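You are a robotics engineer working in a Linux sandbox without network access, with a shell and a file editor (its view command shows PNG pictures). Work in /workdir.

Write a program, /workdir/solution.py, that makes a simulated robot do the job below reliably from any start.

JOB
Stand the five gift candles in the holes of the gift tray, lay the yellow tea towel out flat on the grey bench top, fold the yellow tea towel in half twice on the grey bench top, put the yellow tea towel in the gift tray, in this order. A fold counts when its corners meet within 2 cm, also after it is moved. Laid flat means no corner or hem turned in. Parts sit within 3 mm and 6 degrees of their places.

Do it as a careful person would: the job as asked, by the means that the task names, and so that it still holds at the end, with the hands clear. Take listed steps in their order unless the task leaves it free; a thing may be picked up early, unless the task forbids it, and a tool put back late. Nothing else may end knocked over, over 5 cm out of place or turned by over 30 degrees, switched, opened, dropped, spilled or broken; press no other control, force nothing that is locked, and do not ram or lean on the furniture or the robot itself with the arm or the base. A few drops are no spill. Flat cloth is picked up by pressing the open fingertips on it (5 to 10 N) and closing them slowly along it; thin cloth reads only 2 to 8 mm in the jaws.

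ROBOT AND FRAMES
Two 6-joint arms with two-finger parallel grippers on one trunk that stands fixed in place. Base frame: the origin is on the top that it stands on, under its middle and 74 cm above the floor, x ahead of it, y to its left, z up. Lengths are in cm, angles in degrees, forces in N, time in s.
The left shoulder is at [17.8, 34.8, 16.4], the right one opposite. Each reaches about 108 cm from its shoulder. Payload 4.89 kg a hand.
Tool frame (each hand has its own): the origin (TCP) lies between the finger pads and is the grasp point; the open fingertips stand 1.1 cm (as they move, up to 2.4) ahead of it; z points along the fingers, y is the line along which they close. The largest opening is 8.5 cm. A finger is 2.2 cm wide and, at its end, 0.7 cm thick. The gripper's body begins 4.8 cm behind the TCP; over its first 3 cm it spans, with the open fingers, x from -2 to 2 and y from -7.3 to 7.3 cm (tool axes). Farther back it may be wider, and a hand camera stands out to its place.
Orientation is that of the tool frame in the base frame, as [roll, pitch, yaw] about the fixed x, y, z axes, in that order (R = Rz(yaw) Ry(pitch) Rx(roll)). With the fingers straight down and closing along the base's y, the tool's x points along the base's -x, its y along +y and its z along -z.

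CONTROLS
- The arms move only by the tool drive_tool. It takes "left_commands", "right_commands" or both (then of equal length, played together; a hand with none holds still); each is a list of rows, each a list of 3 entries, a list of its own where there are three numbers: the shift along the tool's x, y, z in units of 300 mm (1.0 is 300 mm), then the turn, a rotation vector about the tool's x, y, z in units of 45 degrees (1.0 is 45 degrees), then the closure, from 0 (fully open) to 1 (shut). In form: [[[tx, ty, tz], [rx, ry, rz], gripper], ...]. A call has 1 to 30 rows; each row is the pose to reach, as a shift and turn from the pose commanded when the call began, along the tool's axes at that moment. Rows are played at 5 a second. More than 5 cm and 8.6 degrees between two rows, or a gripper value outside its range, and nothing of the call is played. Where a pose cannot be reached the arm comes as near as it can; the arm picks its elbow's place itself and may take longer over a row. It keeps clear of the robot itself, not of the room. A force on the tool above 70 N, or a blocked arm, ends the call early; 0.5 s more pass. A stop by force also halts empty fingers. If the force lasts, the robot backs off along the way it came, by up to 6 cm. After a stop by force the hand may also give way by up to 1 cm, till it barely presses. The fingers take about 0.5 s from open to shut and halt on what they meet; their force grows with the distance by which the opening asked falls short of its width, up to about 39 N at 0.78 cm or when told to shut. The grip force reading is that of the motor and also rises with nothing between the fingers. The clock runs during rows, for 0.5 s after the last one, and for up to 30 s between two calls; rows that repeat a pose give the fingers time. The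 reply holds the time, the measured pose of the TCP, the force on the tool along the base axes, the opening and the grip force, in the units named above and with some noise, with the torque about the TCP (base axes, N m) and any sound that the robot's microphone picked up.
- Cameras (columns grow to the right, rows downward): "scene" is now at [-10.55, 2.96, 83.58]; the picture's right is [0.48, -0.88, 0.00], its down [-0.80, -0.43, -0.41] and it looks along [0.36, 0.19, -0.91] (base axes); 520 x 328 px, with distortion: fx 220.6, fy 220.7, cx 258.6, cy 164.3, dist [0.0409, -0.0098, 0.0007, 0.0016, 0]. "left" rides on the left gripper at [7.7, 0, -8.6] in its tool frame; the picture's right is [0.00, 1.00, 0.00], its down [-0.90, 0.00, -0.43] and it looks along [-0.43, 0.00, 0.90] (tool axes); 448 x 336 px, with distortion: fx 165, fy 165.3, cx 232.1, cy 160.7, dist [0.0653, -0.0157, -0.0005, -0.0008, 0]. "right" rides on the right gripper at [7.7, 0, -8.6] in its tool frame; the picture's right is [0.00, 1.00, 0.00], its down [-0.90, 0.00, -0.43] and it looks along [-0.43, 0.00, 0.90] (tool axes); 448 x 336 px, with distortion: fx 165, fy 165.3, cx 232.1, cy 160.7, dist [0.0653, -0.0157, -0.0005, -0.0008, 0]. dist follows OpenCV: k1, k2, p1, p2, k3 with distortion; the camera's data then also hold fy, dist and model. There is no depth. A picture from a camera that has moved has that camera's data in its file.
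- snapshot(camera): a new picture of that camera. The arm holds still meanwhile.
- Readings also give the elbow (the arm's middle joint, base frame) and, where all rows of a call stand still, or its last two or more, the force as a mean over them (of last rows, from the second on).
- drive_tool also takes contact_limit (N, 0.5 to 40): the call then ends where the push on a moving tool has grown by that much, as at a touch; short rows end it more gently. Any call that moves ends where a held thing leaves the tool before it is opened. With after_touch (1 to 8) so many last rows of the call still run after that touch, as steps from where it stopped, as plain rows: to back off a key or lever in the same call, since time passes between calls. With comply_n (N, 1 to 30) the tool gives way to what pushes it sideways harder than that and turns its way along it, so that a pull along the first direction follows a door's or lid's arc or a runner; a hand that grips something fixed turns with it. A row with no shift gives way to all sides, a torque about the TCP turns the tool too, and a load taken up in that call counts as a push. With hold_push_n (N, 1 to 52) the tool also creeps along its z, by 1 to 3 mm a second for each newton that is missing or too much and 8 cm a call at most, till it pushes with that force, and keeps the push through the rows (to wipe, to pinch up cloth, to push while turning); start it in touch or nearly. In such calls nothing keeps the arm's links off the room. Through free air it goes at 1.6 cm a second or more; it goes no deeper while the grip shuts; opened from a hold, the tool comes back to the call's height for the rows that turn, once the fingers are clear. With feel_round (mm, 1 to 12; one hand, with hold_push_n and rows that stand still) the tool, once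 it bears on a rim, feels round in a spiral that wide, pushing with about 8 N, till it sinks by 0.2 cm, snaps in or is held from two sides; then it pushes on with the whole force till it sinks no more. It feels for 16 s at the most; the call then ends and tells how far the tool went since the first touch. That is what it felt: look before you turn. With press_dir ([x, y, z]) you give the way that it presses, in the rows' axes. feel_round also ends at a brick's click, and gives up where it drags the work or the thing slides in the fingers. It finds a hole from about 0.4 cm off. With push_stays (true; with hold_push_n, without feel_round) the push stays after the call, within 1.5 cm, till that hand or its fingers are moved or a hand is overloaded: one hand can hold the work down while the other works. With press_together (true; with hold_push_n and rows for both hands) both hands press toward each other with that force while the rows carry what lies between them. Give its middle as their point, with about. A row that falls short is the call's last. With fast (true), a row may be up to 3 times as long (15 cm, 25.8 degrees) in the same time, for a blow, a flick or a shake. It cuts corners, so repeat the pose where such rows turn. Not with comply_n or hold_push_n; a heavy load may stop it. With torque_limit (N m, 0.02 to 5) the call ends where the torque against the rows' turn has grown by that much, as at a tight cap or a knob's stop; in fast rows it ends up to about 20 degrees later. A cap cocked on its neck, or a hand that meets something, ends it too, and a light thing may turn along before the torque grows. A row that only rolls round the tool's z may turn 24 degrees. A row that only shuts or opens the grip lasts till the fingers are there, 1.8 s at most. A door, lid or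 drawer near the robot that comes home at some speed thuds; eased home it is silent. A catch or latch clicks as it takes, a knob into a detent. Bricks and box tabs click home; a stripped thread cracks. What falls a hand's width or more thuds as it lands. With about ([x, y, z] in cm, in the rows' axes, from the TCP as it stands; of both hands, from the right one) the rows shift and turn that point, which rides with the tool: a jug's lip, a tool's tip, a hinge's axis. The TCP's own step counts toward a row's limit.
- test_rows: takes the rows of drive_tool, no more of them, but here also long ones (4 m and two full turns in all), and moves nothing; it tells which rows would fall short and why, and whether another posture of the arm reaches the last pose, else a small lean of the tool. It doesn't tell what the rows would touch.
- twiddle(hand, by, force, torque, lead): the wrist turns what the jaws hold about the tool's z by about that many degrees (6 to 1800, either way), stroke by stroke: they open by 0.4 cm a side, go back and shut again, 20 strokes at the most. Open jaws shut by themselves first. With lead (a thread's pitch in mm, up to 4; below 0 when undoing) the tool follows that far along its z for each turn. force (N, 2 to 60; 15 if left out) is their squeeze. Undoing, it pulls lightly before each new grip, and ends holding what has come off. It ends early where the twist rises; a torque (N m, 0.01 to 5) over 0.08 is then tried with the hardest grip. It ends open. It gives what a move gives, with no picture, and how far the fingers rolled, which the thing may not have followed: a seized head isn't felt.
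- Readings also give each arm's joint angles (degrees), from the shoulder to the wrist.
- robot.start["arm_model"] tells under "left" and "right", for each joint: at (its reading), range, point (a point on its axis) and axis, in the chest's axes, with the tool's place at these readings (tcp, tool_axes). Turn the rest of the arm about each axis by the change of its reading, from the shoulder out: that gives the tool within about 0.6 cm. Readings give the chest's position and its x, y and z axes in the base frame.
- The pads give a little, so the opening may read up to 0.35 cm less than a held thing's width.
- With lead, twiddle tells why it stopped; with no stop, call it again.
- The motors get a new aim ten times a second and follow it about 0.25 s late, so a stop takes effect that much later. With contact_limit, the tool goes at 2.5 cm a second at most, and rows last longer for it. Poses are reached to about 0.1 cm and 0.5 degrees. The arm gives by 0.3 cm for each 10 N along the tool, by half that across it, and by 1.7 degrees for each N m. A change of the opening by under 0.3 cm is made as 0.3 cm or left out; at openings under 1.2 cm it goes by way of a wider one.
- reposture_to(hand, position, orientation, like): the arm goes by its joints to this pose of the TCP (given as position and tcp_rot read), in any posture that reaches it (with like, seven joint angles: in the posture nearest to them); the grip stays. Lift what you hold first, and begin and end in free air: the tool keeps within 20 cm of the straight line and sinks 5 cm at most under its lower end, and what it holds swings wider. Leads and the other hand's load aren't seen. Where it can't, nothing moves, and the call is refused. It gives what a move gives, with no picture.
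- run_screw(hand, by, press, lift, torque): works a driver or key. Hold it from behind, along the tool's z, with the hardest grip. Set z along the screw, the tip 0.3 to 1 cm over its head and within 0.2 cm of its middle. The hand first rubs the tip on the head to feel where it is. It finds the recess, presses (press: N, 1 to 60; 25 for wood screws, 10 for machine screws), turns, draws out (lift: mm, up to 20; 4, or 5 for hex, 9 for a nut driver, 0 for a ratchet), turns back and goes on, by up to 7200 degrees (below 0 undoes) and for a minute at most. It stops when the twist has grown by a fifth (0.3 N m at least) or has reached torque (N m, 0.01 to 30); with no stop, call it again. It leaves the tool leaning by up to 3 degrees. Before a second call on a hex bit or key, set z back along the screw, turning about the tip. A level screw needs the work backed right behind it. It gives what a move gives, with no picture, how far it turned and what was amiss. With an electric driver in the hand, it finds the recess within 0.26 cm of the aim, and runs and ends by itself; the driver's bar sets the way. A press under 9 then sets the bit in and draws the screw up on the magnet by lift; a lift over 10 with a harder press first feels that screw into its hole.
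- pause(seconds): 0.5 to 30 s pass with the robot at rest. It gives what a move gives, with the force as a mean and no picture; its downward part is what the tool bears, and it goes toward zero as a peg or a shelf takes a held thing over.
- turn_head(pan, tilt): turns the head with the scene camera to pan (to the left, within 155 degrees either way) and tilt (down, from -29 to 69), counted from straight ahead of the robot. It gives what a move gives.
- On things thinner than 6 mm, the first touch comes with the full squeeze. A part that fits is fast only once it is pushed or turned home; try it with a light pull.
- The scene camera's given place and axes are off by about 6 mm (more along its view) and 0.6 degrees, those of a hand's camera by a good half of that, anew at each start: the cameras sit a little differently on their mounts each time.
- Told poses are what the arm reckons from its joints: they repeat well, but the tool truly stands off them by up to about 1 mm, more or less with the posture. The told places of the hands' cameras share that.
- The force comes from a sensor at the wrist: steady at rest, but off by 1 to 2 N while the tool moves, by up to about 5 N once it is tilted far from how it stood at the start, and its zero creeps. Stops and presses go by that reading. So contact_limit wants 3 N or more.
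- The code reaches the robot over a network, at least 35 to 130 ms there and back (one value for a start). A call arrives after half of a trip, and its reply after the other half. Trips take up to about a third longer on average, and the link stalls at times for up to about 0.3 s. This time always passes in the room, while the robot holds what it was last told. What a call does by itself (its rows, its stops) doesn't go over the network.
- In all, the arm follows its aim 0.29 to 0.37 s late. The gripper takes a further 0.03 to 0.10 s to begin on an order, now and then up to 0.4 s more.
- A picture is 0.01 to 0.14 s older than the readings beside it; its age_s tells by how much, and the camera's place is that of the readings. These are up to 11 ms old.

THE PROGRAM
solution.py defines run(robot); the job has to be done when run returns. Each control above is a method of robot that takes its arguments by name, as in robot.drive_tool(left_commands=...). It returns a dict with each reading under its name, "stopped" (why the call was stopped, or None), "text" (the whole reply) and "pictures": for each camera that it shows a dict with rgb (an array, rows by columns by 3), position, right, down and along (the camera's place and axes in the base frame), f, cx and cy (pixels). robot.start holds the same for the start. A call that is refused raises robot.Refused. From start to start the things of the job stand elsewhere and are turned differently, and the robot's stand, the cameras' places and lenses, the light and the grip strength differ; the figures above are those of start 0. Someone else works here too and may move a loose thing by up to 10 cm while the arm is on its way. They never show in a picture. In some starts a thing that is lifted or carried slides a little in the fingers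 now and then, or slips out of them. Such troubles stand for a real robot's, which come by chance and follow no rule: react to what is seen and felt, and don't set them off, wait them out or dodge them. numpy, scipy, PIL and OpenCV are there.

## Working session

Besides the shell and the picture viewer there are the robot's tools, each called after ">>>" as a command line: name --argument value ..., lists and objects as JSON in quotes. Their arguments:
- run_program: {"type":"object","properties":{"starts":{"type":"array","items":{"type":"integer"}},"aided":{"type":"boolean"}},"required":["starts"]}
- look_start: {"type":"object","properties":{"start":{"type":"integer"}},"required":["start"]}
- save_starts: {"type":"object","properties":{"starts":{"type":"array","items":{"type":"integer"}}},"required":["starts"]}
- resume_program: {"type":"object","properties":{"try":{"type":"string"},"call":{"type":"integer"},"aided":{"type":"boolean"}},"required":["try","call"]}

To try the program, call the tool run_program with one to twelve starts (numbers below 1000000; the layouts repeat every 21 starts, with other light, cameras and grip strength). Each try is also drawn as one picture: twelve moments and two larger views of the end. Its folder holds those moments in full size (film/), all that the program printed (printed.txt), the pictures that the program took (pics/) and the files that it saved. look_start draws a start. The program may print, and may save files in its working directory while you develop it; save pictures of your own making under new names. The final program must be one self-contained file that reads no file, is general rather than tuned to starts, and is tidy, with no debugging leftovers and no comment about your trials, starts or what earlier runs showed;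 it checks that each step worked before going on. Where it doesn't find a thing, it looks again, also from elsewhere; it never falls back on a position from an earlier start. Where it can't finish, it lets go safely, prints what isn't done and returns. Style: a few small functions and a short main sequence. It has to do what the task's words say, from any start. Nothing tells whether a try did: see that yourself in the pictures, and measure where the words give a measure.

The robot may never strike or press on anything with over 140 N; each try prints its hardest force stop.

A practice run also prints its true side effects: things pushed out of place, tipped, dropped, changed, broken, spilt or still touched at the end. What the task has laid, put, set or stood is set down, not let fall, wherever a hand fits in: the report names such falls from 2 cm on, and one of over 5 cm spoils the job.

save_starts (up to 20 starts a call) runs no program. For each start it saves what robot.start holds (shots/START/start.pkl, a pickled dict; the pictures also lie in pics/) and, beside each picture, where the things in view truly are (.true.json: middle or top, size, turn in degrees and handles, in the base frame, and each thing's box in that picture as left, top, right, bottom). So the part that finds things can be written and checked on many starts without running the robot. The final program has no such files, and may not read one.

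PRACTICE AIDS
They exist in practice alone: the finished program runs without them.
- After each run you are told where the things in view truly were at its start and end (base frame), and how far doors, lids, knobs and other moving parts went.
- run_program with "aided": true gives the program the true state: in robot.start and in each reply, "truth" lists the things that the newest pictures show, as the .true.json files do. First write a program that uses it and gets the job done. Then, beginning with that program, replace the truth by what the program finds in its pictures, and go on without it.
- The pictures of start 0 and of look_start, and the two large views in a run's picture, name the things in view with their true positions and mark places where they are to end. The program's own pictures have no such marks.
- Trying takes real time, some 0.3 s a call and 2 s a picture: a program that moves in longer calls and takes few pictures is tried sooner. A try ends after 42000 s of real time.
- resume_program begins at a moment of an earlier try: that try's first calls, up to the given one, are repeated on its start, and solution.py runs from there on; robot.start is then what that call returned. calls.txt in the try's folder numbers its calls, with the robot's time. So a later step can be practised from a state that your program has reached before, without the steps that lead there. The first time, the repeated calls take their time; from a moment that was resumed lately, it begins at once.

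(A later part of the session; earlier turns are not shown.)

```bash
cd /workdir && wc -l src/*.py && cat all.sh mk.sh && cat src/a_core.py src/dbg.py src/b_vision.py
```

```text
   231 src/a_core.py
    67 src/b_vision.py
   124 src/c_tray.py
    18 src/cam.py
   136 src/d_candle.py
   185 src/d_handle.py
    42 src/d_room.py
    70 src/dbg.py
    14 src/e1.py
    24 src/e2.py
    23 src/e3.py
    45 src/e4.py
    27 src/e5.py
   475 src/e_towel.py
    23 src/f_main.py
    28 src/kin.py
    24 src/kin0.py
    59 src/lib0.py
   193 src/old_towel.py
   248 src/old_towel2.py
   307 src/old_towel3.py
   383 src/old_towel4.py
    10 src/tray_stub.py
    19 src/x1.py
    12 src/x10.py
    17 src/x11.py
    13 src/x12.py
    25 src/x2.py
    14 src/x3.py
    22 src/x4.py
    25 src/x5.py
    15 src/x6.py
     7 src/x7.py
    23 src/x8.py
     7 src/x9.py
  2955 total
./mk.sh a_core dbg b_vision c_tray d_candle d_handle d_room e_towel f_main
#!/bin/bash
cd /workdir/src; cat $(for m in "$@"; do echo $m.py; done) > ../solution.py; python3 -m py_compile ../solution.py
"""Stands five candles in the gift tray, then spreads and folds the tea towel and lays it in the tray.

Lengths are in cm, angles in degrees. A hand's pose is [x, y, z, lean_x, lean_y, yaw]: the fingers
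point down and are turned by yaw, then the wrist is tipped toward (lean_x, lean_y).
"""
import contextlib
import itertools

import cv2
import numpy as np
from numpy.linalg import norm
from scipy import ndimage, optimize
from scipy.spatial.transform import Rotation

HANDS = ("left", "right")
SIDE = {"left": 1, "right": -1}
UP = np.array([0.0, 0.0, 1.0])
BENCH_FRONT, BACK_WALL, LEFT_WALL = 55.0, -23.6, 83.0
CAMERA_ON_TOOL = np.array([7.7, 0.0, -8.6])
FULL_OPENING = 8.5


class Failed(Exception):
    """A step did not work."""


# ---------------------------------------------------------------- geometry

def heading(angle):
    return np.array([np.cos(np.radians(angle)), np.sin(np.radians(angle))])


def bearing(vector):
    return np.degrees(np.arctan2(vector[1], vector[0]))


def wrap(angle, period=360.0):
    return (angle + period / 2) % period - period / 2


def unit(vector):
    return vector / np.maximum(norm(vector, axis=-1, keepdims=True), 1e-9)


def pose_at(xy, z, yaw=0.0, lean=(0.0, 0.0)):
    return np.array([xy[0], xy[1], z, lean[0], lean[1], yaw], float)


def shifted(pose, shift):
    return pose + np.r_[shift, np.zeros(6 - len(shift))]


def at_height(pose, z):
    return shifted(pose, UP * (z - pose[2]))


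def tool_axes(pose):
    lean = Rotation.from_rotvec([-pose[4], pose[3], 0], degrees=True)
    return (lean * Rotation.from_euler("z", pose[5], degrees=True)).as_matrix() * [-1, 1, -1]


def pose_from(position, axes, near_yaw=0.0):
    back = -axes[:, 2]
    pose = pose_at(position, position[2], 0, unit(back[:2]) * bearing([back[2], norm(back[:2])]))
    turned = tool_axes(pose).T @ axes[:, 0]
    pose[5] = near_yaw + wrap(-bearing(turned) - near_yaw)
    return pose


def segment_distance(points, a, b):
    along = np.clip((points - a) @ (b - a) / ((b - a) @ (b - a)), 0, 1)
    return norm(points - a - along[..., None] * (b - a), axis=-1)


# ---------------------------------------------------------------- the robot

def rows_from(start, poses, openings):
    axes = tool_axes(start)
    return [[(axes.T @ (pose - start)[:3] / 30).tolist(),
             (Rotation.from_matrix(axes.T @ tool_axes(pose)).as_rotvec(degrees=True) / 45).tolist(),
             float(np.clip(1 - opening / FULL_OPENING, 0, 1))] for pose, opening in zip(poses, openings)]


class Rig:
    """The robot, driven by poses in the base frame."""

    def __init__(self, robot):
        self.robot, self.state = robot, robot.start
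        self.yaw = dict.fromkeys(HANDS, 0.0)
        self.opening = {hand: min(self.width(hand), FULL_OPENING) for hand in HANDS}
        self.mount = {camera: np.zeros(6) for camera in HANDS}
        self.base = {hand: np.add(robot.start["arm_model"][hand]["point"][0], robot.start["chest position"])
                     for hand in HANDS}

    def pose(self, hand):
        axes = Rotation.from_euler("xyz", self.state[hand + "_tcp_rot"], degrees=True).as_matrix()
        return pose_from(self.state[hand + "_position"], axes, self.yaw[hand])

    def width(self, hand):
        return self.state[hand + "_width"]

    def wrench(self, hand):
        """The force on the tool in N and the torque about its TCP in N cm."""
        return np.array([self.state[hand + "_wrist_force"], self.state[hand + "_torque"]]) * [[1], [100]]

    def pause(self, seconds):
        self.state = self.robot.pause(seconds=seconds)

    def picture(self, hand):
        reply = self.robot.snapshot(camera=hand)
        self.truth = reply.get("truth")  # dbg
        return remounted(dict(reply["pictures"][hand], hand=hand), self.mount[hand])

    def margin(self, hand, pose):
        """How far the arm is from its limits, from itself, the head's post and the walls."""
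        mirror = np.array([1, -1 if hand == "left" else 1, 1])
        base, tcp = self.base[hand] * mirror, pose[:3] * mirror
        x, y, z = tool_axes(pose).T * mirror
        wrist = tcp - 24.2 * z
        radius = norm((wrist - base)[:2])
        if radius < 15:
            return radius - 35
        out = np.r_[heading(bearing(wrist - base) - np.degrees(np.arcsin(13.4 / radius))), 0]
        side = np.array([-out[1], out[0], 0])
        link = unit(np.cross(z, side))
        forearm_end = wrist - 10 * link - 12.7 * side
        ahead, above = (forearm_end - base) @ out, (forearm_end - base)[2]
        reach = np.hypot(ahead, above)
        if not 13 < reach < 80:
            return min(reach - 13, 80 - reach) - 1
        shoulder = np.arctan2(ahead, above) - np.arccos((42.5 ** 2 + reach ** 2 - 39.2 ** 2) / (85 * reach))
        elbow = base + 42.5 * (np.sin(shoulder) * out + np.cos(shoulder) * UP)
        roll = bearing([-link @ x, np.cross(-link, x) @ z])
        spread = np.outer((-1, 1), y) * (self.opening[hand] or self.width(hand)) / 2
        parts = np.array([forearm_end, wrist - 10 * link, wrist, tcp - 12 * z, tcp - 6 * z + 4 * y, tcp - 6 * z - 4 * y,
                          *(tcp + spread), tcp + z, tcp + 7.7 * x - 9.6 * z])
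        radii = np.array([7.5, 6.8, 5.5, 5, 5.3, 5.3, 3.6, 3.6, 3 if self.opening[hand] else 3 + self.width(hand), 3.7])
        bodies = [(base * [1, 1, 0], base, 7.3), (base, base + 14 * side, 7.1),
                  (base + 13.8 * side, elbow + 13.8 * side, 7.2), (0 * UP, 2 * UP, 5.2), (0 * UP, 85 * UP, 3.5)]
        gaps = [np.min(segment_distance(parts, a, b) - radii) - size for a, b, size in bodies]
        walls = [min(elbow[0], (elbow + 19.5 * side)[0]) - 7.5 - BACK_WALL,
                 LEFT_WALL - 7 - max((np.array([forearm_end, wrist, parts[-1]]) * mirror)[:, 1])]
        limits = [80 - reach, reach - 13, radius - 19.8, (170 - abs(roll)) / 5, (0.96 - abs(z @ side)) * 50]
        return min(gaps + walls + limits)

    def apart(self, left, right):
        """The least distance between the arms at these poses, as seen from above."""
        lines = []
        for hand, pose in zip(HANDS, (left, right)):
            joints = [pose[:2], pose[:2] - 24.2 * tool_axes(pose)[:2, 2], self.base[hand][:2] - (0, 12 * SIDE[hand])]
            lines.append(np.linspace(joints[:2], joints[1:], 20).reshape(-1, 2))
        return norm(lines[0][:, None] - lines[1], axis=-1).min()

    def stance(self, hand, pose, ways=range(0, 360, 20)):
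        """The pose, tipped as little as gives the arm room, toward one of the bearings in `ways`."""
        for lean in (0, 10, 20, 30, 40, 50):
            options = [shifted(pose, np.r_[0, 0, 0, lean * heading(way)]) for way in (ways if lean else [0])]
            best = max(options, key=lambda option: self.margin(hand, option))
            if self.margin(hand, best) > 0.5:
                return best
        raise Failed(f"the {hand} hand can't reach {pose[:3].round()}")

    def route(self, hands, a, b, depth=3):
        """Poses of the hands that lead from a to b, by a detour where an arm would lack room."""
        between = np.linspace(a, b, 17)
        room = np.array([[self.margin(hand, pose) for hand, pose in zip(hands, poses)] for poses in between])
        lack = (np.minimum(room[[0, -1]].min(0) - 0.5, 0) - room).max(1)
        if depth == 0 or lack.max() <= 0:
            return [b]
        away = 8 * (len(hands) == 1 and min(a[0, 2], b[0, 2]) > 12)
        via = np.array([self.stance(hand, shifted(pose, away * unit((pose[:3] - self.base[hand])[:2])))
                        for hand, pose in zip(hands, between[lack.argmax()])])
        return self.route(hands, a, via, depth - 1) + self.route(hands, via, b, depth - 1)

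    def move(self, paths, opening=None, step=4.0, least=1, settle=0, **options):
        """Drives hands through their poses together, `step` cm a row. True if a move that feels its way was stopped."""
        hands = list(paths)
        points = [np.array([self.pose(hand) for hand in hands])]
        opened_by = 0
        for goal in np.stack([np.atleast_2d(path) for path in paths.values()], 1):
            for corner in self.route(hands, points[-1], goal):
                way = corner - points[-1]
                turn = norm(way[:, 3:5], axis=1) + abs(way[:, 5])
                count = max(least, norm(way[:, :3], axis=1).max() / step, turn.max() / 8)
                points.extend(np.linspace(points[-1], corner, int(np.ceil(count)) + 1)[1:])
            opened_by = opened_by or len(points) - 1
        points = np.array(points + points[-1:] * settle)
        check_path(self, paths, points)  # dbg
        openings = [np.interp(range(len(points)), [0, opened_by], [now, now if opening is None else opening])
                    for now in map(self.opening.get, hands)]
        for first in range(1, len(points), 30):
            commands, part = {}, slice(first, first + 30)
            for k, hand in enumerate(hands):
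                commands[hand + "_commands"] = rows_from(points[first - 1, k], points[part, k], openings[k][part])
                self.yaw[hand], self.opening[hand] = points[part, k, 5].mean(), openings[k][part][-1]
            self.state = self.robot.drive_tool(**commands, **options)
            log_move(self, paths)  # dbg
            short = max(norm((self.pose(hand) - goal)[:3]) for hand, goal in zip(hands, points[part][-1]))
            if "left the tool" in self.state["text"] and all(map(self.opening.get, hands)):
                ends = dict(zip(hands, points[-1]))     # open fingers have only brushed something
                return self.move(ends, opening, step, 1, settle, **options)
            if self.state["stopped"] and options:
                return True
            if self.state["stopped"] or "out of reach" in self.state["text"] and short > 1:
                raise Failed(self.state["stopped"] or "a pose is out of reach")
        return False

    def grip(self, hands, opening):
        self.move({hand: self.pose(hand) for hand in hands}, opening)


def finger_reach(opening):
    """How far the fingertips stand ahead of the TCP."""
    return 2.4 - 1.3 * (opening / FULL_OPENING) ** 2.6


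def travel(rig, goals, opening=None):
    """Takes hands to their goals by a way that is clear of the things on the bench."""
    rig.move({hand: [rig.stance(hand, at_height(pose, max(pose[2], 13))) for pose in (rig.pose(hand), goal)] + [goal]
              for hand, goal in goals.items()}, opening, settle=1)


def park(rig, *hands):
    travel(rig, {hand: pose_at((46, 26 if hand == "left" else -52), 22) for hand in hands})


def look_at(rig, hand, xy, height, yaw=0.0):
    """A picture straight down from this height, with xy in the part that the fingers leave free."""
    pose = pose_at(np.add(xy[:2], (3.3 + height / 3) * heading(yaw)), height - 11, yaw, 25 * heading(yaw))
    travel(rig, {hand: rig.stance(hand, pose)}, FULL_OPENING if rig.opening[hand] else 0)
    return rig.picture(hand)
import pickle, time
T0 = time.time()
def log(*a):
    with np.printoptions(precision=2, suppress=True, linewidth=200):
        print(*a, file=open('log.txt', 'a'))
def check_path(rig, paths, points):
    for k, hand in enumerate(paths):
        m = [rig.margin(hand, p) for p in points[1::2, k]]
        if min(m) < 0: log('   !! margin', hand, round(min(m), 1), points[1::2, k][int(np.argmin(m))])
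def log_move(rig, paths):
    s = rig.state
    for h in paths:
        log(f"   . {rig.robot.n} t={s['time']} {h}", rig.pose(h), 'F', s[h + '_wrist_force'], 'w', s[h + '_width'], s[h + '_grip_force'])
    for line in s['text'].split('\n'):
        if not line.startswith(('time', 'left_', 'right_', 'chest', 'head', 'left joints', 'right joints', 'stops so', 'hardest', 'the hardest')) and 'hardest' not in line:
            log('   !' if 'as much as was asked' in line else '   !!', line[:50] if 'as much as was asked' in line else line)
def truth(rig, name):
    return [t for t in (getattr(rig, 'truth', None) or []) if t['name'] == name and 'centre' in t]
def log_towel(rig, tag):
    t = truth(rig, 'yellow tea towel')
    log('#', tag, 'call', rig.robot.n, 't', rig.state['time'], 'real', round(time.time() - T0), *([t[0]['own_corners'], t[0]['lies_open'], t[0]['top_z']] if t else []))
NDUMP = [0]
def dump(name, rgb):
    cv2.imwrite(f'd{NDUMP[0]:03d}_{name}.png', np.ascontiguousarray(np.clip(rgb, 0, 255).astype(np.uint8)[:, :, ::-1])); NDUMP[0] += 1
def show_towel(rig, towel, tag, *marks):
    log_towel(rig, tag)
    v = towel.view; im = v.rgb.copy()
    cv2.polylines(im, [np.round(v.cells(towel.outline)).astype(np.int32)], True, (0, 0, 255), 1)
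    for p in marks:
        cv2.drawMarker(im, tuple(np.round(v.cells(np.array(p))).astype(int).tolist()), (255, 0, 0), 0, 7)
    for t in truth(rig, 'yellow tea towel'):
        for c in t['own_corners']:
            cv2.circle(im, tuple(np.round(v.cells(np.array(c))).astype(int).tolist()), 3, (0, 255, 0), 1)
    log('  area', round(towel.area), *marks)
    dump(tag, im[360:40:-1, 440:90:-1])
class Counted:
    def __init__(self, robot): self.r, self.n, self.start, self.Refused = robot, 0, robot.start, robot.Refused
    def __getattr__(self, name):
        def call(**k):
            self.n += 1
            return getattr(self.r, name)(**k)
        return call
def make_rig(robot):
    robot = Counted(robot)
    if 'arm_model' not in robot.start:
        robot.start = dict(robot.start, arm_model={'left': {'point': [[6, 42, 0]]}, 'right': {'point': [[6, -42, 0]]}})
    rig = Rig(robot); rig.truth = robot.start.get('truth')
    for h in HANDS:
        if rig.width(h) < 1.2: rig.opening[h] = 0
    return rig
def log_candle(rig, tag, *cs):
    T = truth(rig, 'gift candle'); out = []
    for c in cs:
        if T:
            t = min(T, key=lambda t: norm(t['centre'] - c.middle)); out += [(c.middle - t['centre']) @ tool_axes(rig.pose('left')), f"{c.tilt:.0f}:{t['tilt']} s{c.score:.2f}"]
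        else: out += [c.middle, f"{c.tilt:.0f} s{c.score:.2f}"]
    if out: log(' ', tag, rig.robot.n, *out)
def keep(rig, pictures, **k):
    ps = [{a: b for a, b in p.items() if a != 'layers'} for p in (pictures if isinstance(pictures, list) else [pictures])]
    pickle.dump(dict(pictures=ps, truth=rig.truth, pose=rig.pose('left'), n=rig.robot.n, **k), open('keep.pkl', 'ab'))
FITS, WICK, GOAL, HEM = [], [], [], []
OFFSETS = []
def test_offset():
    o = OFFSETS.pop(0) if OFFSETS else (0, 0)
    if any(o): log('  OFFSET', o)
    return o
def log_fold(rig):
    for t in truth(rig, 'yellow tea towel'):
        c = np.array(t['own_corners']); d = np.sort([norm(a - b) for a, b in itertools.combinations(c, 2)])
        log('STAGE fold', rig.robot.n, d[d < 12].round(1), t['top_z'], t['centre'])


# ---------------------------------------------------------------- cameras

def remounted(picture, mount):
    """The picture with its camera shifted and turned by `mount`, in the camera's own axes."""
    axes = np.array([picture["right"], picture["down"], picture["along"]]).T
    right, down, along = (axes @ Rotation.from_rotvec(mount[3:], degrees=True).as_matrix()).T
    return dict(picture, position=picture["position"] + axes @ mount[:3], right=right, down=down, along=along)


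def project(picture, points):
    """Pixels (column, row) of points in the base frame."""
    offset = points - picture["position"]
    depth = np.maximum(offset @ picture["along"], 1e-3)
    x, y = offset @ picture["right"] / depth, offset @ picture["down"] / depth
    k1, k2, p1, p2 = picture["dist"][:4]
    r2 = np.minimum(x * x + y * y, 4)
    gain = 1 + k1 * r2 + k2 * r2 * r2 + 2 * (p1 * y.clip(-2, 2) + p2 * x.clip(-2, 2))
    return np.stack([picture["f"] * (x * gain + p2 * r2) + picture["cx"],
                     picture["fy"] * (y * gain + p1 * r2) + picture["cy"]], -1)


def on_level(picture, points, z):
    """Where the camera's lines of sight through the points meet the height z."""
    rays = points - picture["position"]
    return picture["position"] + rays * ((z - picture["position"][2]) / rays[..., 2:])


def sample(image, pixels):
    pixels = pixels.astype(np.float32)
    return cv2.remap(np.asarray(image, np.float32), pixels[..., 0], pixels[..., 1], cv2.INTER_LINEAR)


def filled_hull(shape, pixels):
    return cv2.fillConvexPoly(np.zeros(shape, np.uint8), cv2.convexHull(pixels.round().astype(np.int32)), 1) > 0


def disc(radius):
    return cv2.getStructuringElement(cv2.MORPH_ELLIPSE, (2 * int(radius) + 1,) * 2)


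class TopView:
    """A picture redrawn as a map of the bench at height z; rows run along x, columns along y."""
    ORIGIN, SIZE, SCALE = np.array([-10.0, -70.0]), (80, 150), 5

    def __init__(self, picture, z=0.0):
        self.picture, self.z = picture, z
        self.xy = np.moveaxis(np.indices(np.multiply(self.SIZE, self.SCALE)), 0, -1) / self.SCALE + self.ORIGIN
        self.pixels = project(picture, np.insert(self.xy, 2, z, axis=-1))
        self.rgb = sample(picture["rgb"], self.pixels)

    def cells(self, xy):
        return ((xy[..., :2] - self.ORIGIN) * self.SCALE)[..., ::-1]

    def covered_by(self, points):
        """The part of the map that a convex body with these corners hides."""
        return filled_hull(self.rgb.shape[:2], self.cells(on_level(self.picture, points, self.z)))

    def bench_colour(self):
        high, low = self.rgb.max(-1), self.rgb.min(-1)
        grey = (low > 0.62 * high) & (high > 60) & (high < 235) & (self.xy[..., 0] < BENCH_FRONT - 1)
        return np.median(self.rgb[grey], axis=0) if grey.any() else np.full(3, 128.0)

    def balanced(self):
        """Colours scaled so that the bench is a neutral grey of about 1."""
        return (cv2.GaussianBlur(self.rgb, (0, 0), 0.8) + 1) / self.bench_colour()
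```

```bash
cd /workdir && cat src/c_tray.py src/d_candle.py
```

```text
# ---------------------------------------------------------------- seeing the tray

TRAY_HALF, TRAY_HEIGHT, TRAY_FLOOR = np.array([15.0, 16.0]), 3.0, 0.5
FLOOR_MIDDLE, FLOOR_HALF = np.array([-2.9, 0.0]), np.array([11.5, 15.4])
HOLE_RADIUS = 2.05
HOLES = np.array([[11.5, 6.2 * k, 2.0] for k in range(-2, 3)])    # rims, in the tray's own frame
RING = np.insert(heading(np.arange(0, 360, 10)).T, 2, 0, axis=1)


class Tray:
    def __init__(self, middle, yaw):
        self.middle, self.yaw = np.array(middle[:2], float), yaw
        self.axes = Rotation.from_euler("z", yaw, degrees=True).as_matrix()
        self.holes = self.points(HOLES)

    def points(self, local):
        return np.asarray(local, float) @ self.axes.T + np.r_[self.middle, 0]

    def box(self, middle=0.0, half=TRAY_HALF):
        """Points on the tray's bottom and top, or on a part of them."""
        return self.points(list(itertools.product(*np.linspace(middle - half, middle + half, 9).T, (0, TRAY_HEIGHT))))

    def is_at(self, other, within=2.0):
        return norm(self.box() - other.box(), axis=1).max() < within

    def distance(self, points):
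        """How far points are beside the tray."""
        return norm(np.maximum(abs((points[..., :2] - self.middle) @ self.axes[:2, :2]) - TRAY_HALF, 0), axis=-1)

    def clearance(self, points):
        """How far points are from the tray's floor, strip and walls."""
        local = (points[..., :2] - self.middle) @ self.axes[:2, :2]
        to_strip = np.maximum(FLOOR_MIDDLE[0] + FLOOR_HALF[0] - local[..., 0], points[..., 2] - HOLES[0, 2])
        to_walls = np.maximum((TRAY_HALF - 0.6 - abs(local)).min(-1), points[..., 2] - TRAY_HEIGHT)
        return np.maximum(np.minimum.reduce([points[..., 2] - TRAY_FLOOR, to_strip, to_walls]), self.distance(points))


def find_hole(picture, guess):
    """The middle of a hole's rim near the guess, and whether it is plain to see."""
    for step in (0.3, 0.08, 0.02):
        places = guess + step * np.array(list(itertools.product(range(-4, 5), range(-4, 5), [0])))
        inside, outside = (sample(picture["rgb"], project(picture, places[:, None] + (HOLE_RADIUS + more) * RING)) + 1
                           for more in (-0.2, 0.2))
        red = np.median(outside, axis=1, keepdims=True)
        unlike = np.minimum(norm(np.array([inside, outside]) - red, axis=-1) / norm(red, axis=-1), 0.4).mean(-1)
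        best = np.argmax(unlike[0] - unlike[1])
        guess = places[best]
    return guess, unlike[0, best] - unlike[1, best] > 0.05 and redness(red[best, 0]) > 0.25


def redness(rgb):
    return np.log(rgb + 6) @ [1, -2, 1]


def outline_contrast(picture, tray, band):
    """How much more like wood the picture is just inside the tray's outline than just outside it."""
    normals = np.repeat([[1, 0], [-1, 0], [0, 1], [0, -1]], 25, axis=0)
    edge = TRAY_HALF * (normals + normals[:, ::-1] * np.tile(np.linspace(-0.96, 0.96, 25), 4)[:, None])
    eye = (picture["position"][:2] - tray.middle) @ tray.axes[:2, :2]
    heights = TRAY_HEIGHT * (np.sum((eye - edge) * normals, 1) < 0)
    points = tray.points([np.c_[edge + more * normals, heights] for more in (-band, band)])
    inside, outside = np.log(sample(picture["rgb"], project(picture, points)) + 6) @ [2, 0, -1]
    return np.tanh(inside - outside).mean()


def find_tray(picture):
    """The tray: roughly from its red strip, then from its outline."""
    view = TopView(picture, HOLES[0, 2])
    red = (redness(view.rgb) > 0.4) & (view.rgb[..., 0] > 1.5 * view.rgb[..., 1]) & (abs(view.xy[..., 1] - 20) < 50)
    labels, count = ndimage.label(cv2.dilate(red.astype(np.uint8), disc(3 * view.SCALE)))
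    if not count:
        raise Failed("the tray is not in view")
    middle, size, angle = cv2.minAreaRect(view.xy[red & (labels == np.bincount(labels[red]).argmax())].astype(np.float32))
    yaws = angle + (90 if size[0] > size[1] else 0) + np.array([0, 180])
    trays = [Tray(middle - HOLES[0, 0] * heading(yaw), wrap(yaw)) for yaw in yaws]
    picture = dict(picture, rgb=picture["rgb"].astype(np.float32))
    for step in (1, 0.3, 0.1, 0.03):
        trays = [max((Tray(tray.middle + step * np.array(change[:2]), tray.yaw + 2 * step * change[2]) for tray in trays
                      for change in itertools.product(range(-3, 4), repeat=3)),
                     key=lambda tray: outline_contrast(picture, tray, max(step, 0.45)))]
    log("  contrast", round(outline_contrast(picture, trays[0], 1), 2))  # dbg
    if outline_contrast(picture, trays[0], 1) < 0.25:
        raise Failed("the tray is not in view")
    return trays[0]


def fit_holes(tray, pictures, free, mounts=0):
    """The tray, and the errors of so many hand cameras' mounts, that agree best with the free holes seen."""
    seen = [(picture, k, project(picture, place)) for picture in pictures for k in free
            for place, plain in [find_hole(picture, tray.holes[k])] if plain]

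    def unpack(change):
        return Tray(tray.middle + change[:2], tray.yaw + change[2]), dict(zip(HANDS, change[3:].reshape(-1, 6)))

    def misses(change):
        moved, mount = unpack(change)
        pixels = [project(remounted(picture, mount.get(picture["hand"], np.zeros(6))), moved.holes[k]) - pixel
                  for picture, k, pixel in seen]
        return np.concatenate([change[:3], change[3:] / 0.3, np.ravel(pixels) / 0.3])

    return unpack(optimize.least_squares(misses, np.zeros(3 + 6 * mounts), loss="cauchy", f_scale=2).x)


def locate_tray(rig):
    """The tray and the picture that shows it; looks from several places if need be."""
    for xy, height in (((31, 20), 44), ((38, 10), 55), ((26, 28), 55)):
        picture = look_at(rig, "left", xy, height)
        with contextlib.suppress(Failed):
            return find_tray(picture), picture
    raise Failed("the tray can't be found")


def calibrate(rig):
    """Finds how the hand cameras sit on their mounts, from views of the holes; gives the tray."""
    park(rig, "right")
    tray, overview = locate_tray(rig)
    pictures = [overview] + [look_at(rig, "left", tray.holes[2], 30, yaw) for yaw in (0, -70, 60)]
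    travel(rig, {"left": pose_at((45, 58), 25)})
    pictures += [look_at(rig, "right", tray.holes[2], height, yaw) for height, yaw in ((32, -80), (32, -10))]
    pictures.append(look_at(rig, "right", (32, 0), 54))
    tray, rig.mount = fit_holes(tray, pictures, range(len(HOLES)), mounts=2)
    return tray


# ---------------------------------------------------------------- seeing the candles

CANDLE_RADIUS, CANDLE_HALF = 1.9, 2.6
GLOW = 0.3          # pixels by which a bright edge seems to stand out
RANDOM = np.random.default_rng(0)


class Candle:
    """A candle's middle, its axis toward the wick, and how well the pictures bear that out."""

    def __init__(self, middle, axis, score=0.0):
        self.middle, self.axis, self.score = middle, axis, score
        self.tilt = np.degrees(np.arccos(np.clip(axis[2], -1, 1)))

    def clearance(self, points):
        along = (points - self.middle) @ self.axis
        across = norm(points - self.middle - along[..., None] * self.axis, axis=-1)
        to_wick = np.maximum(across - 1.1, abs(along - CANDLE_HALF) - 1.2)
        return np.minimum(np.maximum(across - CANDLE_RADIUS, abs(along) - CANDLE_HALF), to_wick)

    def tries(self, tried):
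        """The holds of the earlier tries at this place."""
        return [hold for place, hold in tried if norm(place - self.middle) < 2]


def with_wax(picture, tray):
    """Adds layers to the picture: its colours on a log scale, and how like wax each pixel is."""
    logs = np.log(cv2.GaussianBlur(picture["rgb"], (0, 0), 0.6) + 1.0)
    red, green, blue = np.moveaxis(logs - np.log(TopView(picture).bench_colour()), -1, 0)
    yellow = green - blue
    not_bench, not_board = (yellow + 0.5 * green - 0.16) / 0.1, (0.08 - red + green + 0.6 * yellow.clip(0)) / 0.08
    not_yellow, not_green = (0.38 - yellow - 0.25 * green.clip(0)) / 0.1, (logs @ [1, -1, 0] + 0.25) / 0.1
    wax = np.minimum.reduce([not_bench, not_board, not_yellow, not_green])
    in_tray = filled_hull(wax.shape, project(picture, tray.box(FLOOR_MIDDLE, FLOOR_HALF)))
    wood = np.median([0.5, *(red - blue)[in_tray & (green > 0)]])
    wax[in_tray] = ((wood - 0.16 - red + blue) / 0.14)[in_tray]
    return dict(picture, layers=np.dstack([logs, np.clip(0.5 + wax, 0, 1)]).astype(np.float32))


def candle_edges(eye, middles, axes, grow):
    """For each cylinder, points on its outline as seen from the eye, then on the near rim of its visible end."""
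    radius, half = CANDLE_RADIUS + grow, CANDLE_HALF + grow
    ahead = np.sum((eye - middles) * axes, -1, keepdims=True)
    across = eye - middles - ahead * axes
    tangent = np.arccos(np.minimum(radius / norm(across, axis=-1, keepdims=True), 1))
    spread, ones = np.linspace(-0.9, 0.9, 10), np.ones((len(middles), 10))
    near_arc, far_arc = tangent * spread, np.pi + (np.pi - tangent) * spread
    angle = np.hstack([tangent * ones, -tangent * ones, near_arc, np.where(abs(ahead) > half, far_arc, near_arc), near_arc])
    along = np.sign(ahead) * np.hstack([half * spread * ones] * 2 + [-half * ones, half * ones, (CANDLE_HALF - grow) * ones])
    around = np.cos(angle)[..., None] * unit(across)[:, None] + np.sin(angle)[..., None] * np.cross(axes, unit(across))[:, None]
    return middles[:, None] + along[..., None] * axes[:, None] + radius * around


def candle_scores(picture, middles, axes, band=1.2):
    eye = picture["position"]
    inside, outside = (sample(picture["layers"], project(picture, candle_edges(eye, middles, axes, grow)))
                       for grow in np.add(GLOW, (-band, band)) * norm(middles[0] - eye) / picture["f"])
    step = np.tanh(norm((inside - outside)[..., :3], axis=-1) / 0.8) * (0.3 + 0.7 * inside[..., 3])
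    return (step.mean(1) + (inside - outside)[:, :40, 3].mean(1)) / 2


def refine(pictures, place, floor, axis, turn):
    """The cylinder near the place whose edges agree best with the pictures; its axis is varied by `turn`."""
    tries = np.r_[place, axis] + RANDOM.normal(size=(400, 6)) * np.r_[0.7, 0.7, 0.7, turn]
    for band in (3.5, 3, 2.5, 2, 1.7, 1.4, 1.4, 1.4):
        tries[:, 3:] = unit(tries[:, 3:])
        tries[:, 2] = tries[:, 2].clip(floor + CANDLE_HALF * abs(tries[:, 5]) + CANDLE_RADIUS * norm(tries[:, 3:5], axis=1))
        scores = np.mean([candle_scores(picture, tries[:, :3], tries[:, 3:], band) for picture in pictures], axis=0)
        best = tries[np.argsort(-scores)[:16]]
        best[:, 3:] *= np.sign(best[:, 3:] @ best[0, 3:])[:, None]
        tries = best.repeat(9, 0) + RANDOM.multivariate_normal(np.zeros(6), 0.7 * np.cov(best.T), 144)
    return Candle(best[:5, :3].mean(0), unit(best[:5, 3:].mean(0)), scores.max())


def fit_candle(pictures, tray, place):
    """The candle near the place: upright, lying or, if that fits clearly better, leaning."""
    in_tray = tray.distance(place) == 0
    fits = [refine(pictures, place, TRAY_FLOOR * in_tray, axis, turn) for axis, turn in ((UP, (0, 0, 0)), (0 * UP, (1, 1, 0)))]
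    for plain in fits[:2]:
        fits.append(refine(pictures, plain.middle, TRAY_FLOOR * in_tray, plain.axis, (0.6, 0.6, 0.6)))
        fits[-1].score -= 0.13 if 7 < fits[-1].tilt < 80 or 100 < fits[-1].tilt < 173 else 1
    FITS[:] = fits  # dbg
    best = max(fits, key=lambda candle: candle.score)
    return Candle(best.middle, best.axis, best.score * (1.5 if in_tray else 1))    # its sides hardly show against wood


def wick_evidence(picture, middle, axis):
    """How plainly a short thin line stands out from this end of the candle."""
    sight = unit(picture["position"] - middle - CANDLE_HALF * axis)
    lines = middle + (CANDLE_HALF + np.linspace(0.3, 1.9, 17))[:, None, None] * axis
    shade = sample(picture["layers"][..., 1], project(picture, lines + np.outer(np.linspace(-0.5, 0.5, 11), unit(np.cross(sight, axis)))))
    wick, beyond = (np.sqrt(np.max(np.median(part[:, 3:-3] - part[:, :-6], 0) * np.median(part[:, 3:-3] - part[:, 6:], 0)).clip(0))
                    for part in (shade[:6], shade[-6:]))
    return max(wick - beyond, 0) * (-0.3 < sight @ axis < 0.87)


def wick_up(pictures, candle):
    """The candle with its axis toward the wick."""
    ends = [sum(wick_evidence(picture, candle.middle, axis) for picture in pictures) + 0.1 * axis[2]
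            for axis in (candle.axis, -candle.axis)]
    WICK[:] = sorted(ends)  # dbg
    return Candle(candle.middle, candle.axis * (1 if ends[0] > ends[1] else -1), candle.score)


def is_filled(pictures, hole):
    """Whether at least two pictures show a candle's top right above this hole."""
    top = np.r_[hole[:2], TRAY_FLOOR + 2 * CANDLE_HALF] + 1.3 * RING[None]
    return sum(np.quantile(sample(picture["layers"][..., 3], project(picture, top)), 0.25) > 0.4 for picture in pictures) > 1


def standing_in_tray(place):
    return Candle(np.r_[place[:2], TRAY_FLOOR + CANDLE_HALF], UP)


def find_loose(pictures, tray, seated, tried):
    """The candles other than the seated ones."""
    grid = np.moveaxis(np.mgrid[4:BENCH_FRONT:0.5, -15:70:0.5, 2:3.6:0.75], 0, -1).reshape(-1, 510, 3)
    waxy = np.sort([sample(cv2.GaussianBlur(picture["layers"][..., 3], (0, 0), 3), project(picture, grid))
                    for picture in pictures], axis=0)[-2:].prod(0)
    candles = []
    for _ in range(30):
        if waxy.max() < 0.1:
            break
        seed = grid.reshape(-1, 3)[waxy.argmax()]
        candle = fit_candle(pictures, tray, seed)
        waxy[(norm(grid - seed, axis=-1) < 2.5) | (candle.clearance(grid) < 1.6)] = 0
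        if min(tray.clearance(candle.middle), candle.middle[2]) > 1.3 and candle.score > 0.35:
            candles.append(candle)
    loose = []
    for candle in sorted(candles, key=lambda candle: 0.1 * len(candle.tries(tried)) - candle.score):
        if all(norm(candle.middle - other.middle) > 3.2 for other in seated + loose):
            loose.append(candle)
    log("  scores", np.array([c.score for c in loose[:7]]))  # dbg
    return loose[:len(HOLES) - len(seated)]
```

```bash
cd /workdir && cat src/d_handle.py src/d_room.py src/f_main.py
```

```text
# ---------------------------------------------------------------- moving the candles

GRASP_OPENING, RELEASE_OPENING = 6.2, 5.2
# A hold is the slant of the fingers to the candle's axis, and how far from its middle toward the wick they close.
HOLDS = [*itertools.product((0, 15, -15), [1.1]), *itertools.product((30, -30, 45, -45, 53, -53), [1.5]),
         *itertools.product((70, -70, 90, -90, 115, -115, 135, -135), (0, 1.4, -1.4))]


def hand_points(opening):
    """Points on the gripper and its camera, in the tool's frame, as it closes from this opening on a candle."""
    fingers = [(x, side * (width / 2 + out), finger_reach(width) - back)
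               for width in np.linspace(2 * CANDLE_RADIUS, opening, 3) for side in (-1, 1) for x in (-1.1, 0, 1.1)
               for out, back in ((0, 0), (0.8, 0), (1, 1.8), (1.7, 3.6), (3.1, 5.1))]
    sections = [(0, 2, 2, -4.8), (0, 2.2, 7, -7), (0, 3.8, 3, -8.3), (0, 3.8, 3, -10), (0, 4.5, 4, -14),
                (7.7, 1.5, 1, -8.4), (8.3, 2, 4, -9.8)]
    return np.array(fingers + [(x + side * thick, y, z) for x, thick, wide, z in sections
                               for side in (-1, 1) for y in np.linspace(-wide, wide, wide + 2)])


def backed_off(pose):
    return shifted(pose, 7 * unit(UP - tool_axes(pose)[:, 2]))


def best_pose(rig, candle, hold, obstacles, opening):
    """The best pose that gives this hold on a candle, and how good it is."""
    level = unit(np.cross(candle.axis + (1e-3, 0, 0), UP))
    easy_yaw = bearing(candle.middle - rig.base["left"]) + 25
    hand = hand_points(opening)
    options = [(-np.inf, None)]
    for across in Rotation.from_rotvec(np.outer(range(0, 360, 12), candle.axis), degrees=True).apply(level):
        along = -heading(hold[0]) @ [candle.axis, np.cross(across, candle.axis)]
        if along[2] > -0.55:
            continue
        axes = np.array([np.cross(across, along), across, along]).T
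        pose = pose_from(candle.middle + hold[1] * candle.axis - 1.5 * along, axes, easy_yaw)
        points = pose[:3] + hand @ axes.T
        clear = min([points[:, 2].min()] + [thing.clearance(points).min() for thing in obstacles])
        room = min(rig.margin("left", pose), rig.margin("left", backed_off(pose))) if clear > 0.1 else 0
        if room > 0.2 and abs(pose[5] - easy_yaw) < 155:
            crowding = np.max(np.minimum(abs(points[:, 1] - 30) - 29, 13 - points[:, 2])).clip(0)
            ease = min(clear, 0.8) + min(room, 3) / 3 - 0.15 * crowding - 2 * abs(across[2]) - 2 * along[2]
            options.append((ease - abs(pose[5] - easy_yaw) / 500, pose))
    return max(options, key=lambda option: option[0])


def best_setting(rig, tray, filled, hold, others, into_hole=True):
    """Where a candle in this hold is best put: in a hole, else upright or else lying on the tray's floor."""
    spots = [tray.points([*FLOOR_MIDDLE, 0])[:2] + shift for shift in ((3, 0), (-3, -4), (-3, 4))]
    candles = others + [standing_in_tray(hole) for hole in tray.holes[filled]]
    if abs(hold[0]) > 60:
        goals = [(-6, Candle(np.r_[xy, TRAY_FLOOR + CANDLE_RADIUS], np.r_[heading(way), 0])) for xy in spots for way in (0, 50)]
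    else:
        goals = [(-3, standing_in_tray(xy)) for xy in spots] + [(0, standing_in_tray(xy)) for xy in tray.holes if into_hole]
    options = [(-np.inf, None, None)]
    for worth, goal in goals:
        if all(other.clearance(goal.middle) > CANDLE_HALF + 0.5 for other in candles):
            ease, pose = best_pose(rig, goal, hold, [tray, *candles], RELEASE_OPENING)
            options.append((worth + ease, pose, goal))
    return max(options, key=lambda option: option[0])


def plan_grasp(rig, tray, filled, loose, choice, tried):
    """The candle of the choice to move next, its hold and the pose for it; earlier tries count against them."""
    settings = {hold: best_setting(rig, tray, filled, hold, [c for c in loose if c not in choice])[0] for hold in HOLDS}
    obstacles = [tray, *loose, *map(standing_in_tray, tray.holes[filled])]
    options = [(-np.inf, choice[len(tried) % len(choice)], None, None)]
    for candle, hold in itertools.product(choice, HOLDS):
        ease, pose = best_pose(rig, candle, hold, [thing for thing in obstacles if thing is not candle], GRASP_OPENING)
        doubt = sum(1 + (hold == earlier) for place, earlier in tried if norm(place - candle.middle) < 2)
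        options.append((ease + settings[hold] - doubt + 20 * min(candle.score, 0.65), candle, hold, pose))
    return max(options, key=lambda option: option[0])[1:]


def survey_candles(rig, tried):
    """The tray, which of its holes are filled, and the other candles."""
    tray, overview = locate_tray(rig)
    pictures = [overview, look_at(rig, "left", (24, 46), 44, -80), look_at(rig, "left", (34, 44), 47)]
    pictures = [with_wax(picture, tray) for picture in pictures]
    filled = np.array([is_filled(pictures, hole) for hole in tray.holes])
    if not filled.all():
        tray = fit_holes(tray, [overview, look_at(rig, "left", tray.holes[~filled].mean(0), 30)], np.flatnonzero(~filled))[0]
    log("# survey", rig.robot.n, rig.state["time"], tray.middle, round(tray.yaw, 1), filled * 1); keep(rig, pictures)  # dbg
    return tray, filled, find_loose(pictures, tray, [standing_in_tray(hole) for hole in tray.holes[filled]], tried)


def inspect(rig, tray, candle):
    """The candle as seen from close by."""
    pictures = [with_wax(look_at(rig, "left", np.clip(candle.middle[:2], (17, -5), 56) + shift, 26), tray)
                for shift in ((-5, -8), (-5, 8), (6, 0))]
    seen = wick_up(pictures, fit_candle(pictures, tray, candle.middle))
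    log_candle(rig, "inspect", candle, seen); keep(rig, pictures)  # dbg
    if seen.score < 0.42:
        raise Failed("the candle is not where it seemed to be")
    return seen


def check_held(rig):
    if abs(rig.width("left") - 2 * CANDLE_RADIUS) > 0.3:
        raise Failed("the candle is not in the fingers")


def pick_candle(rig, tray, candle, pose):
    travel(rig, {"left": backed_off(pose)}, GRASP_OPENING)
    score = candle_scores(with_wax(rig.picture("left"), tray), candle.middle[None], candle.axis[None], 4)[0]
    log("  still there", round(score, 2))  # dbg
    if score < 0.2 * candle.score:
        raise Failed("the candle has been moved")
    if rig.move({"left": pose}, step=0.5, contact_limit=8):
        raise Failed("the way to the candle is blocked")
    rig.move({"left": pose}, 0, least=4, settle=1)
    check_held(rig)
    rig.move({"left": backed_off(pose)}, step=1.5)
    check_held(rig)


def lower_candle(rig, pose):
    """Lowers the candle till it bears, and feels for the hole if that is on its rim. True if it got down."""
    travel(rig, {"left": shifted(pose, 6.5 * UP)})
    check_held(rig)
    rig.picture("left"); log_candle(rig, "held", Candle(GOAL[0].middle + (rig.pose("left") - pose)[:3], GOAL[0].axis)); pose = shifted(pose, test_offset())  # dbg
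    if not rig.move({"left": shifted(pose, 2.2 * UP)}, step=0.5, contact_limit=5):
        rig.move({"left": shifted(pose, -1.5 * UP)}, step=0.15, contact_limit=4)
    log("  above", round(rig.pose("left")[2] - pose[2], 2), rig.wrench("left")[0])  # dbg
    for search in ({}, {"feel_round": 6}):
        if 0.85 < rig.pose("left")[2] - pose[2] < 2.6:
            rig.move({"left": rig.pose("left")}, least=12, hold_push_n=6, press_dir=(-UP @ tool_axes(pose)).tolist(), **search)
            log("  felt", round(rig.pose("left")[2] - pose[2], 2))  # dbg
    return rig.pose("left")[2] - pose[2] < 0.85


def set_candle(rig, tray, filled, hold, others):
    """Puts the candle in a hole; if it won't go in, also after a new look at the tray, on the tray's floor."""
    for into_hole in (True, True, False):
        _, pose, goal = best_setting(rig, tray, filled, hold, others, into_hole)
        if pose is not None: GOAL[:] = [goal]; log("  goal", goal.middle, pose[3:])  # dbg
        if pose is not None and lower_candle(rig, pose):
            rig.move({"left": rig.pose("left")}, RELEASE_OPENING, settle=1)
            rig.move({"left": backed_off(rig.pose("left"))}, step=1.5)
            return
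        if into_hole:
            tray = locate_tray(rig)[0]
    raise Failed("the candle does not get down")


def roll_clear(rig, tray, candle):
    """Rolls a candle that the fingers can't get round away from the tray's wall."""
    way = 2 * unit(tray.middle - candle.middle[:2]) * (-1 if tray.distance(candle.middle) else 1)
    pose = rig.stance("left", pose_at(candle.middle[:2] - way / 2, candle.middle[2] + 7, wrap(bearing(way), 180)))
    travel(rig, {"left": shifted(pose, -finger_reach(0) * tool_axes(pose)[:2, 2])}, 0)
    rig.move({"left": shifted(rig.pose("left"), -4 * UP)}, step=0.15, contact_limit=3)
    rig.move({"left": shifted(rig.pose("left"), np.r_[2 * way, -0.1])}, step=0.2, settle=3)
    rig.move({"left": shifted(rig.pose("left"), 4 * UP)}, step=0.5)


def stand_candles(rig):
    tried = []
    park(rig, "right")
    for _ in range(18):
        tray, filled, loose = survey_candles(rig, tried)
        if filled.all():
            return tray
        try:
            if not loose:
                continue
            candle = plan_grasp(rig, tray, filled, loose, loose, tried)[0]
            tried.append((candle.middle, None))
            loose.remove(candle)
            candle = inspect(rig, tray, candle)
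            _, hold, pose = plan_grasp(rig, tray, filled, loose, [candle], tried)
            log("  hold", hold, candle.middle, pose)  # dbg
            if hold:
                tried[-1] = candle.middle, hold
                pick_candle(rig, tray, candle, pose)
                set_candle(rig, tray, filled, hold, loose)
            elif len(candle.tries(tried)) > 1:
                roll_clear(rig, tray, candle)
        except Failed as trouble:
            log("TROUBLE", trouble)  # dbg
            if rig.opening["left"] == 0 and rig.width("left") > 1:
                rig.move({"left": at_height(rig.pose("left"), 2)}, step=0.5, contact_limit=5)
            rig.grip(["left"], GRASP_OPENING)
            rig.move({"left": backed_off(rig.pose("left"))}, step=1.5)
    raise Failed("not all candles stand in their holes")


# ---------------------------------------------------------------- making room for the towel

def wall_grips(rig, hand, tray, goal):
    """The grips on the tray's free walls that a hand can keep on the way to the goal, each as its first and last pose."""
    spots = [(-14.7, y, 90) for y in (-11, 0, 11)] + [(x, y, 0) for x in (-10, 2) for y in (-15.7, 15.7)]
    for x, y, across in spots:
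        yaws = wrap(tray.yaw + across, 180) + np.array([0, wrap(goal.yaw - tray.yaw)])
        for lean in (0, 20, -20):
            way = [pose_at(place.points([x, y, 0]), 4.1, yaw, lean * heading(yaw)) for place, yaw in zip((tray, goal), yaws)]
            if min(rig.margin(hand, at_height(pose, z)) for pose in way for z in (4, 10)) > 0.5:
                yield way
                break


def slide_tray(rig, goal):
    """Takes the tray by two walls and slides it to the goal; gives where it then stands."""
    for within in (1, 1.5, 2, 3):
        park(rig, "right")
        tray = locate_tray(rig)[0]
        log("tray", rig.robot.n, tray.middle, round(tray.yaw, 1), [(t["centre"], t["yaw"]) for t in truth(rig, "gift tray")])  # dbg
        if tray.is_at(goal, within):
            return tray
        pairs = list(itertools.product(*(wall_grips(rig, hand, tray, goal) for hand in HANDS)))
        if not pairs:
            break
        ways = max(pairs, key=lambda ways: min(map(rig.apart, *ways)) + RANDOM.uniform(0, 4))
        starts, ends = (dict(zip(HANDS, poses)) for poses in zip(*ways))
        travel(rig, {hand: at_height(pose, 7) for hand, pose in starts.items()}, 2.6)
        if not rig.move(starts, step=0.5, contact_limit=6):
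            rig.move(starts, 0, least=3)
            rig.move(ends, step=0.5, contact_limit=20)
            rig.grip(HANDS, 2.6)
        rig.move({hand: at_height(rig.pose(hand), 9) for hand in HANDS})
    raise Failed("the tray does not slide to its place")


def out_of_lane(tray):
    """The nearest place where the tray stands square and leaves room for the spread towel."""
    yaw = round(tray.yaw / 90) * 90
    return Tray((np.clip(tray.middle[0] + 3, 34, 37), 20 if yaw % 180 else 21), yaw)


# ---------------------------------------------------------------- the job

def run(robot):
    rig = Rig(robot)
    rig = make_rig(robot)  # dbg
    to_do = ["stand the candles in the tray", "spread and fold the towel and lay it in the tray", "put the tray back"]
    try:
        clear_tray(rig, calibrate(rig))
        log("mount", {h: m.round(3).tolist() for h, m in rig.mount.items()})  # dbg
        home = stand_candles(rig)
        to_do.pop(0)
        log("STAGE candles", rig.robot.n)  # dbg
        try:
            pack_towel(rig, slide_tray(rig, out_of_lane(home)))
            to_do.pop(0)
        finally:
            slide_tray(rig, home)
            to_do.pop()
    except (Failed, robot.Refused) as trouble:
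        print(f"Not done: {'; '.join(to_do)}. Reason: {trouble}")
        log("FAILED", trouble)  # dbg
```

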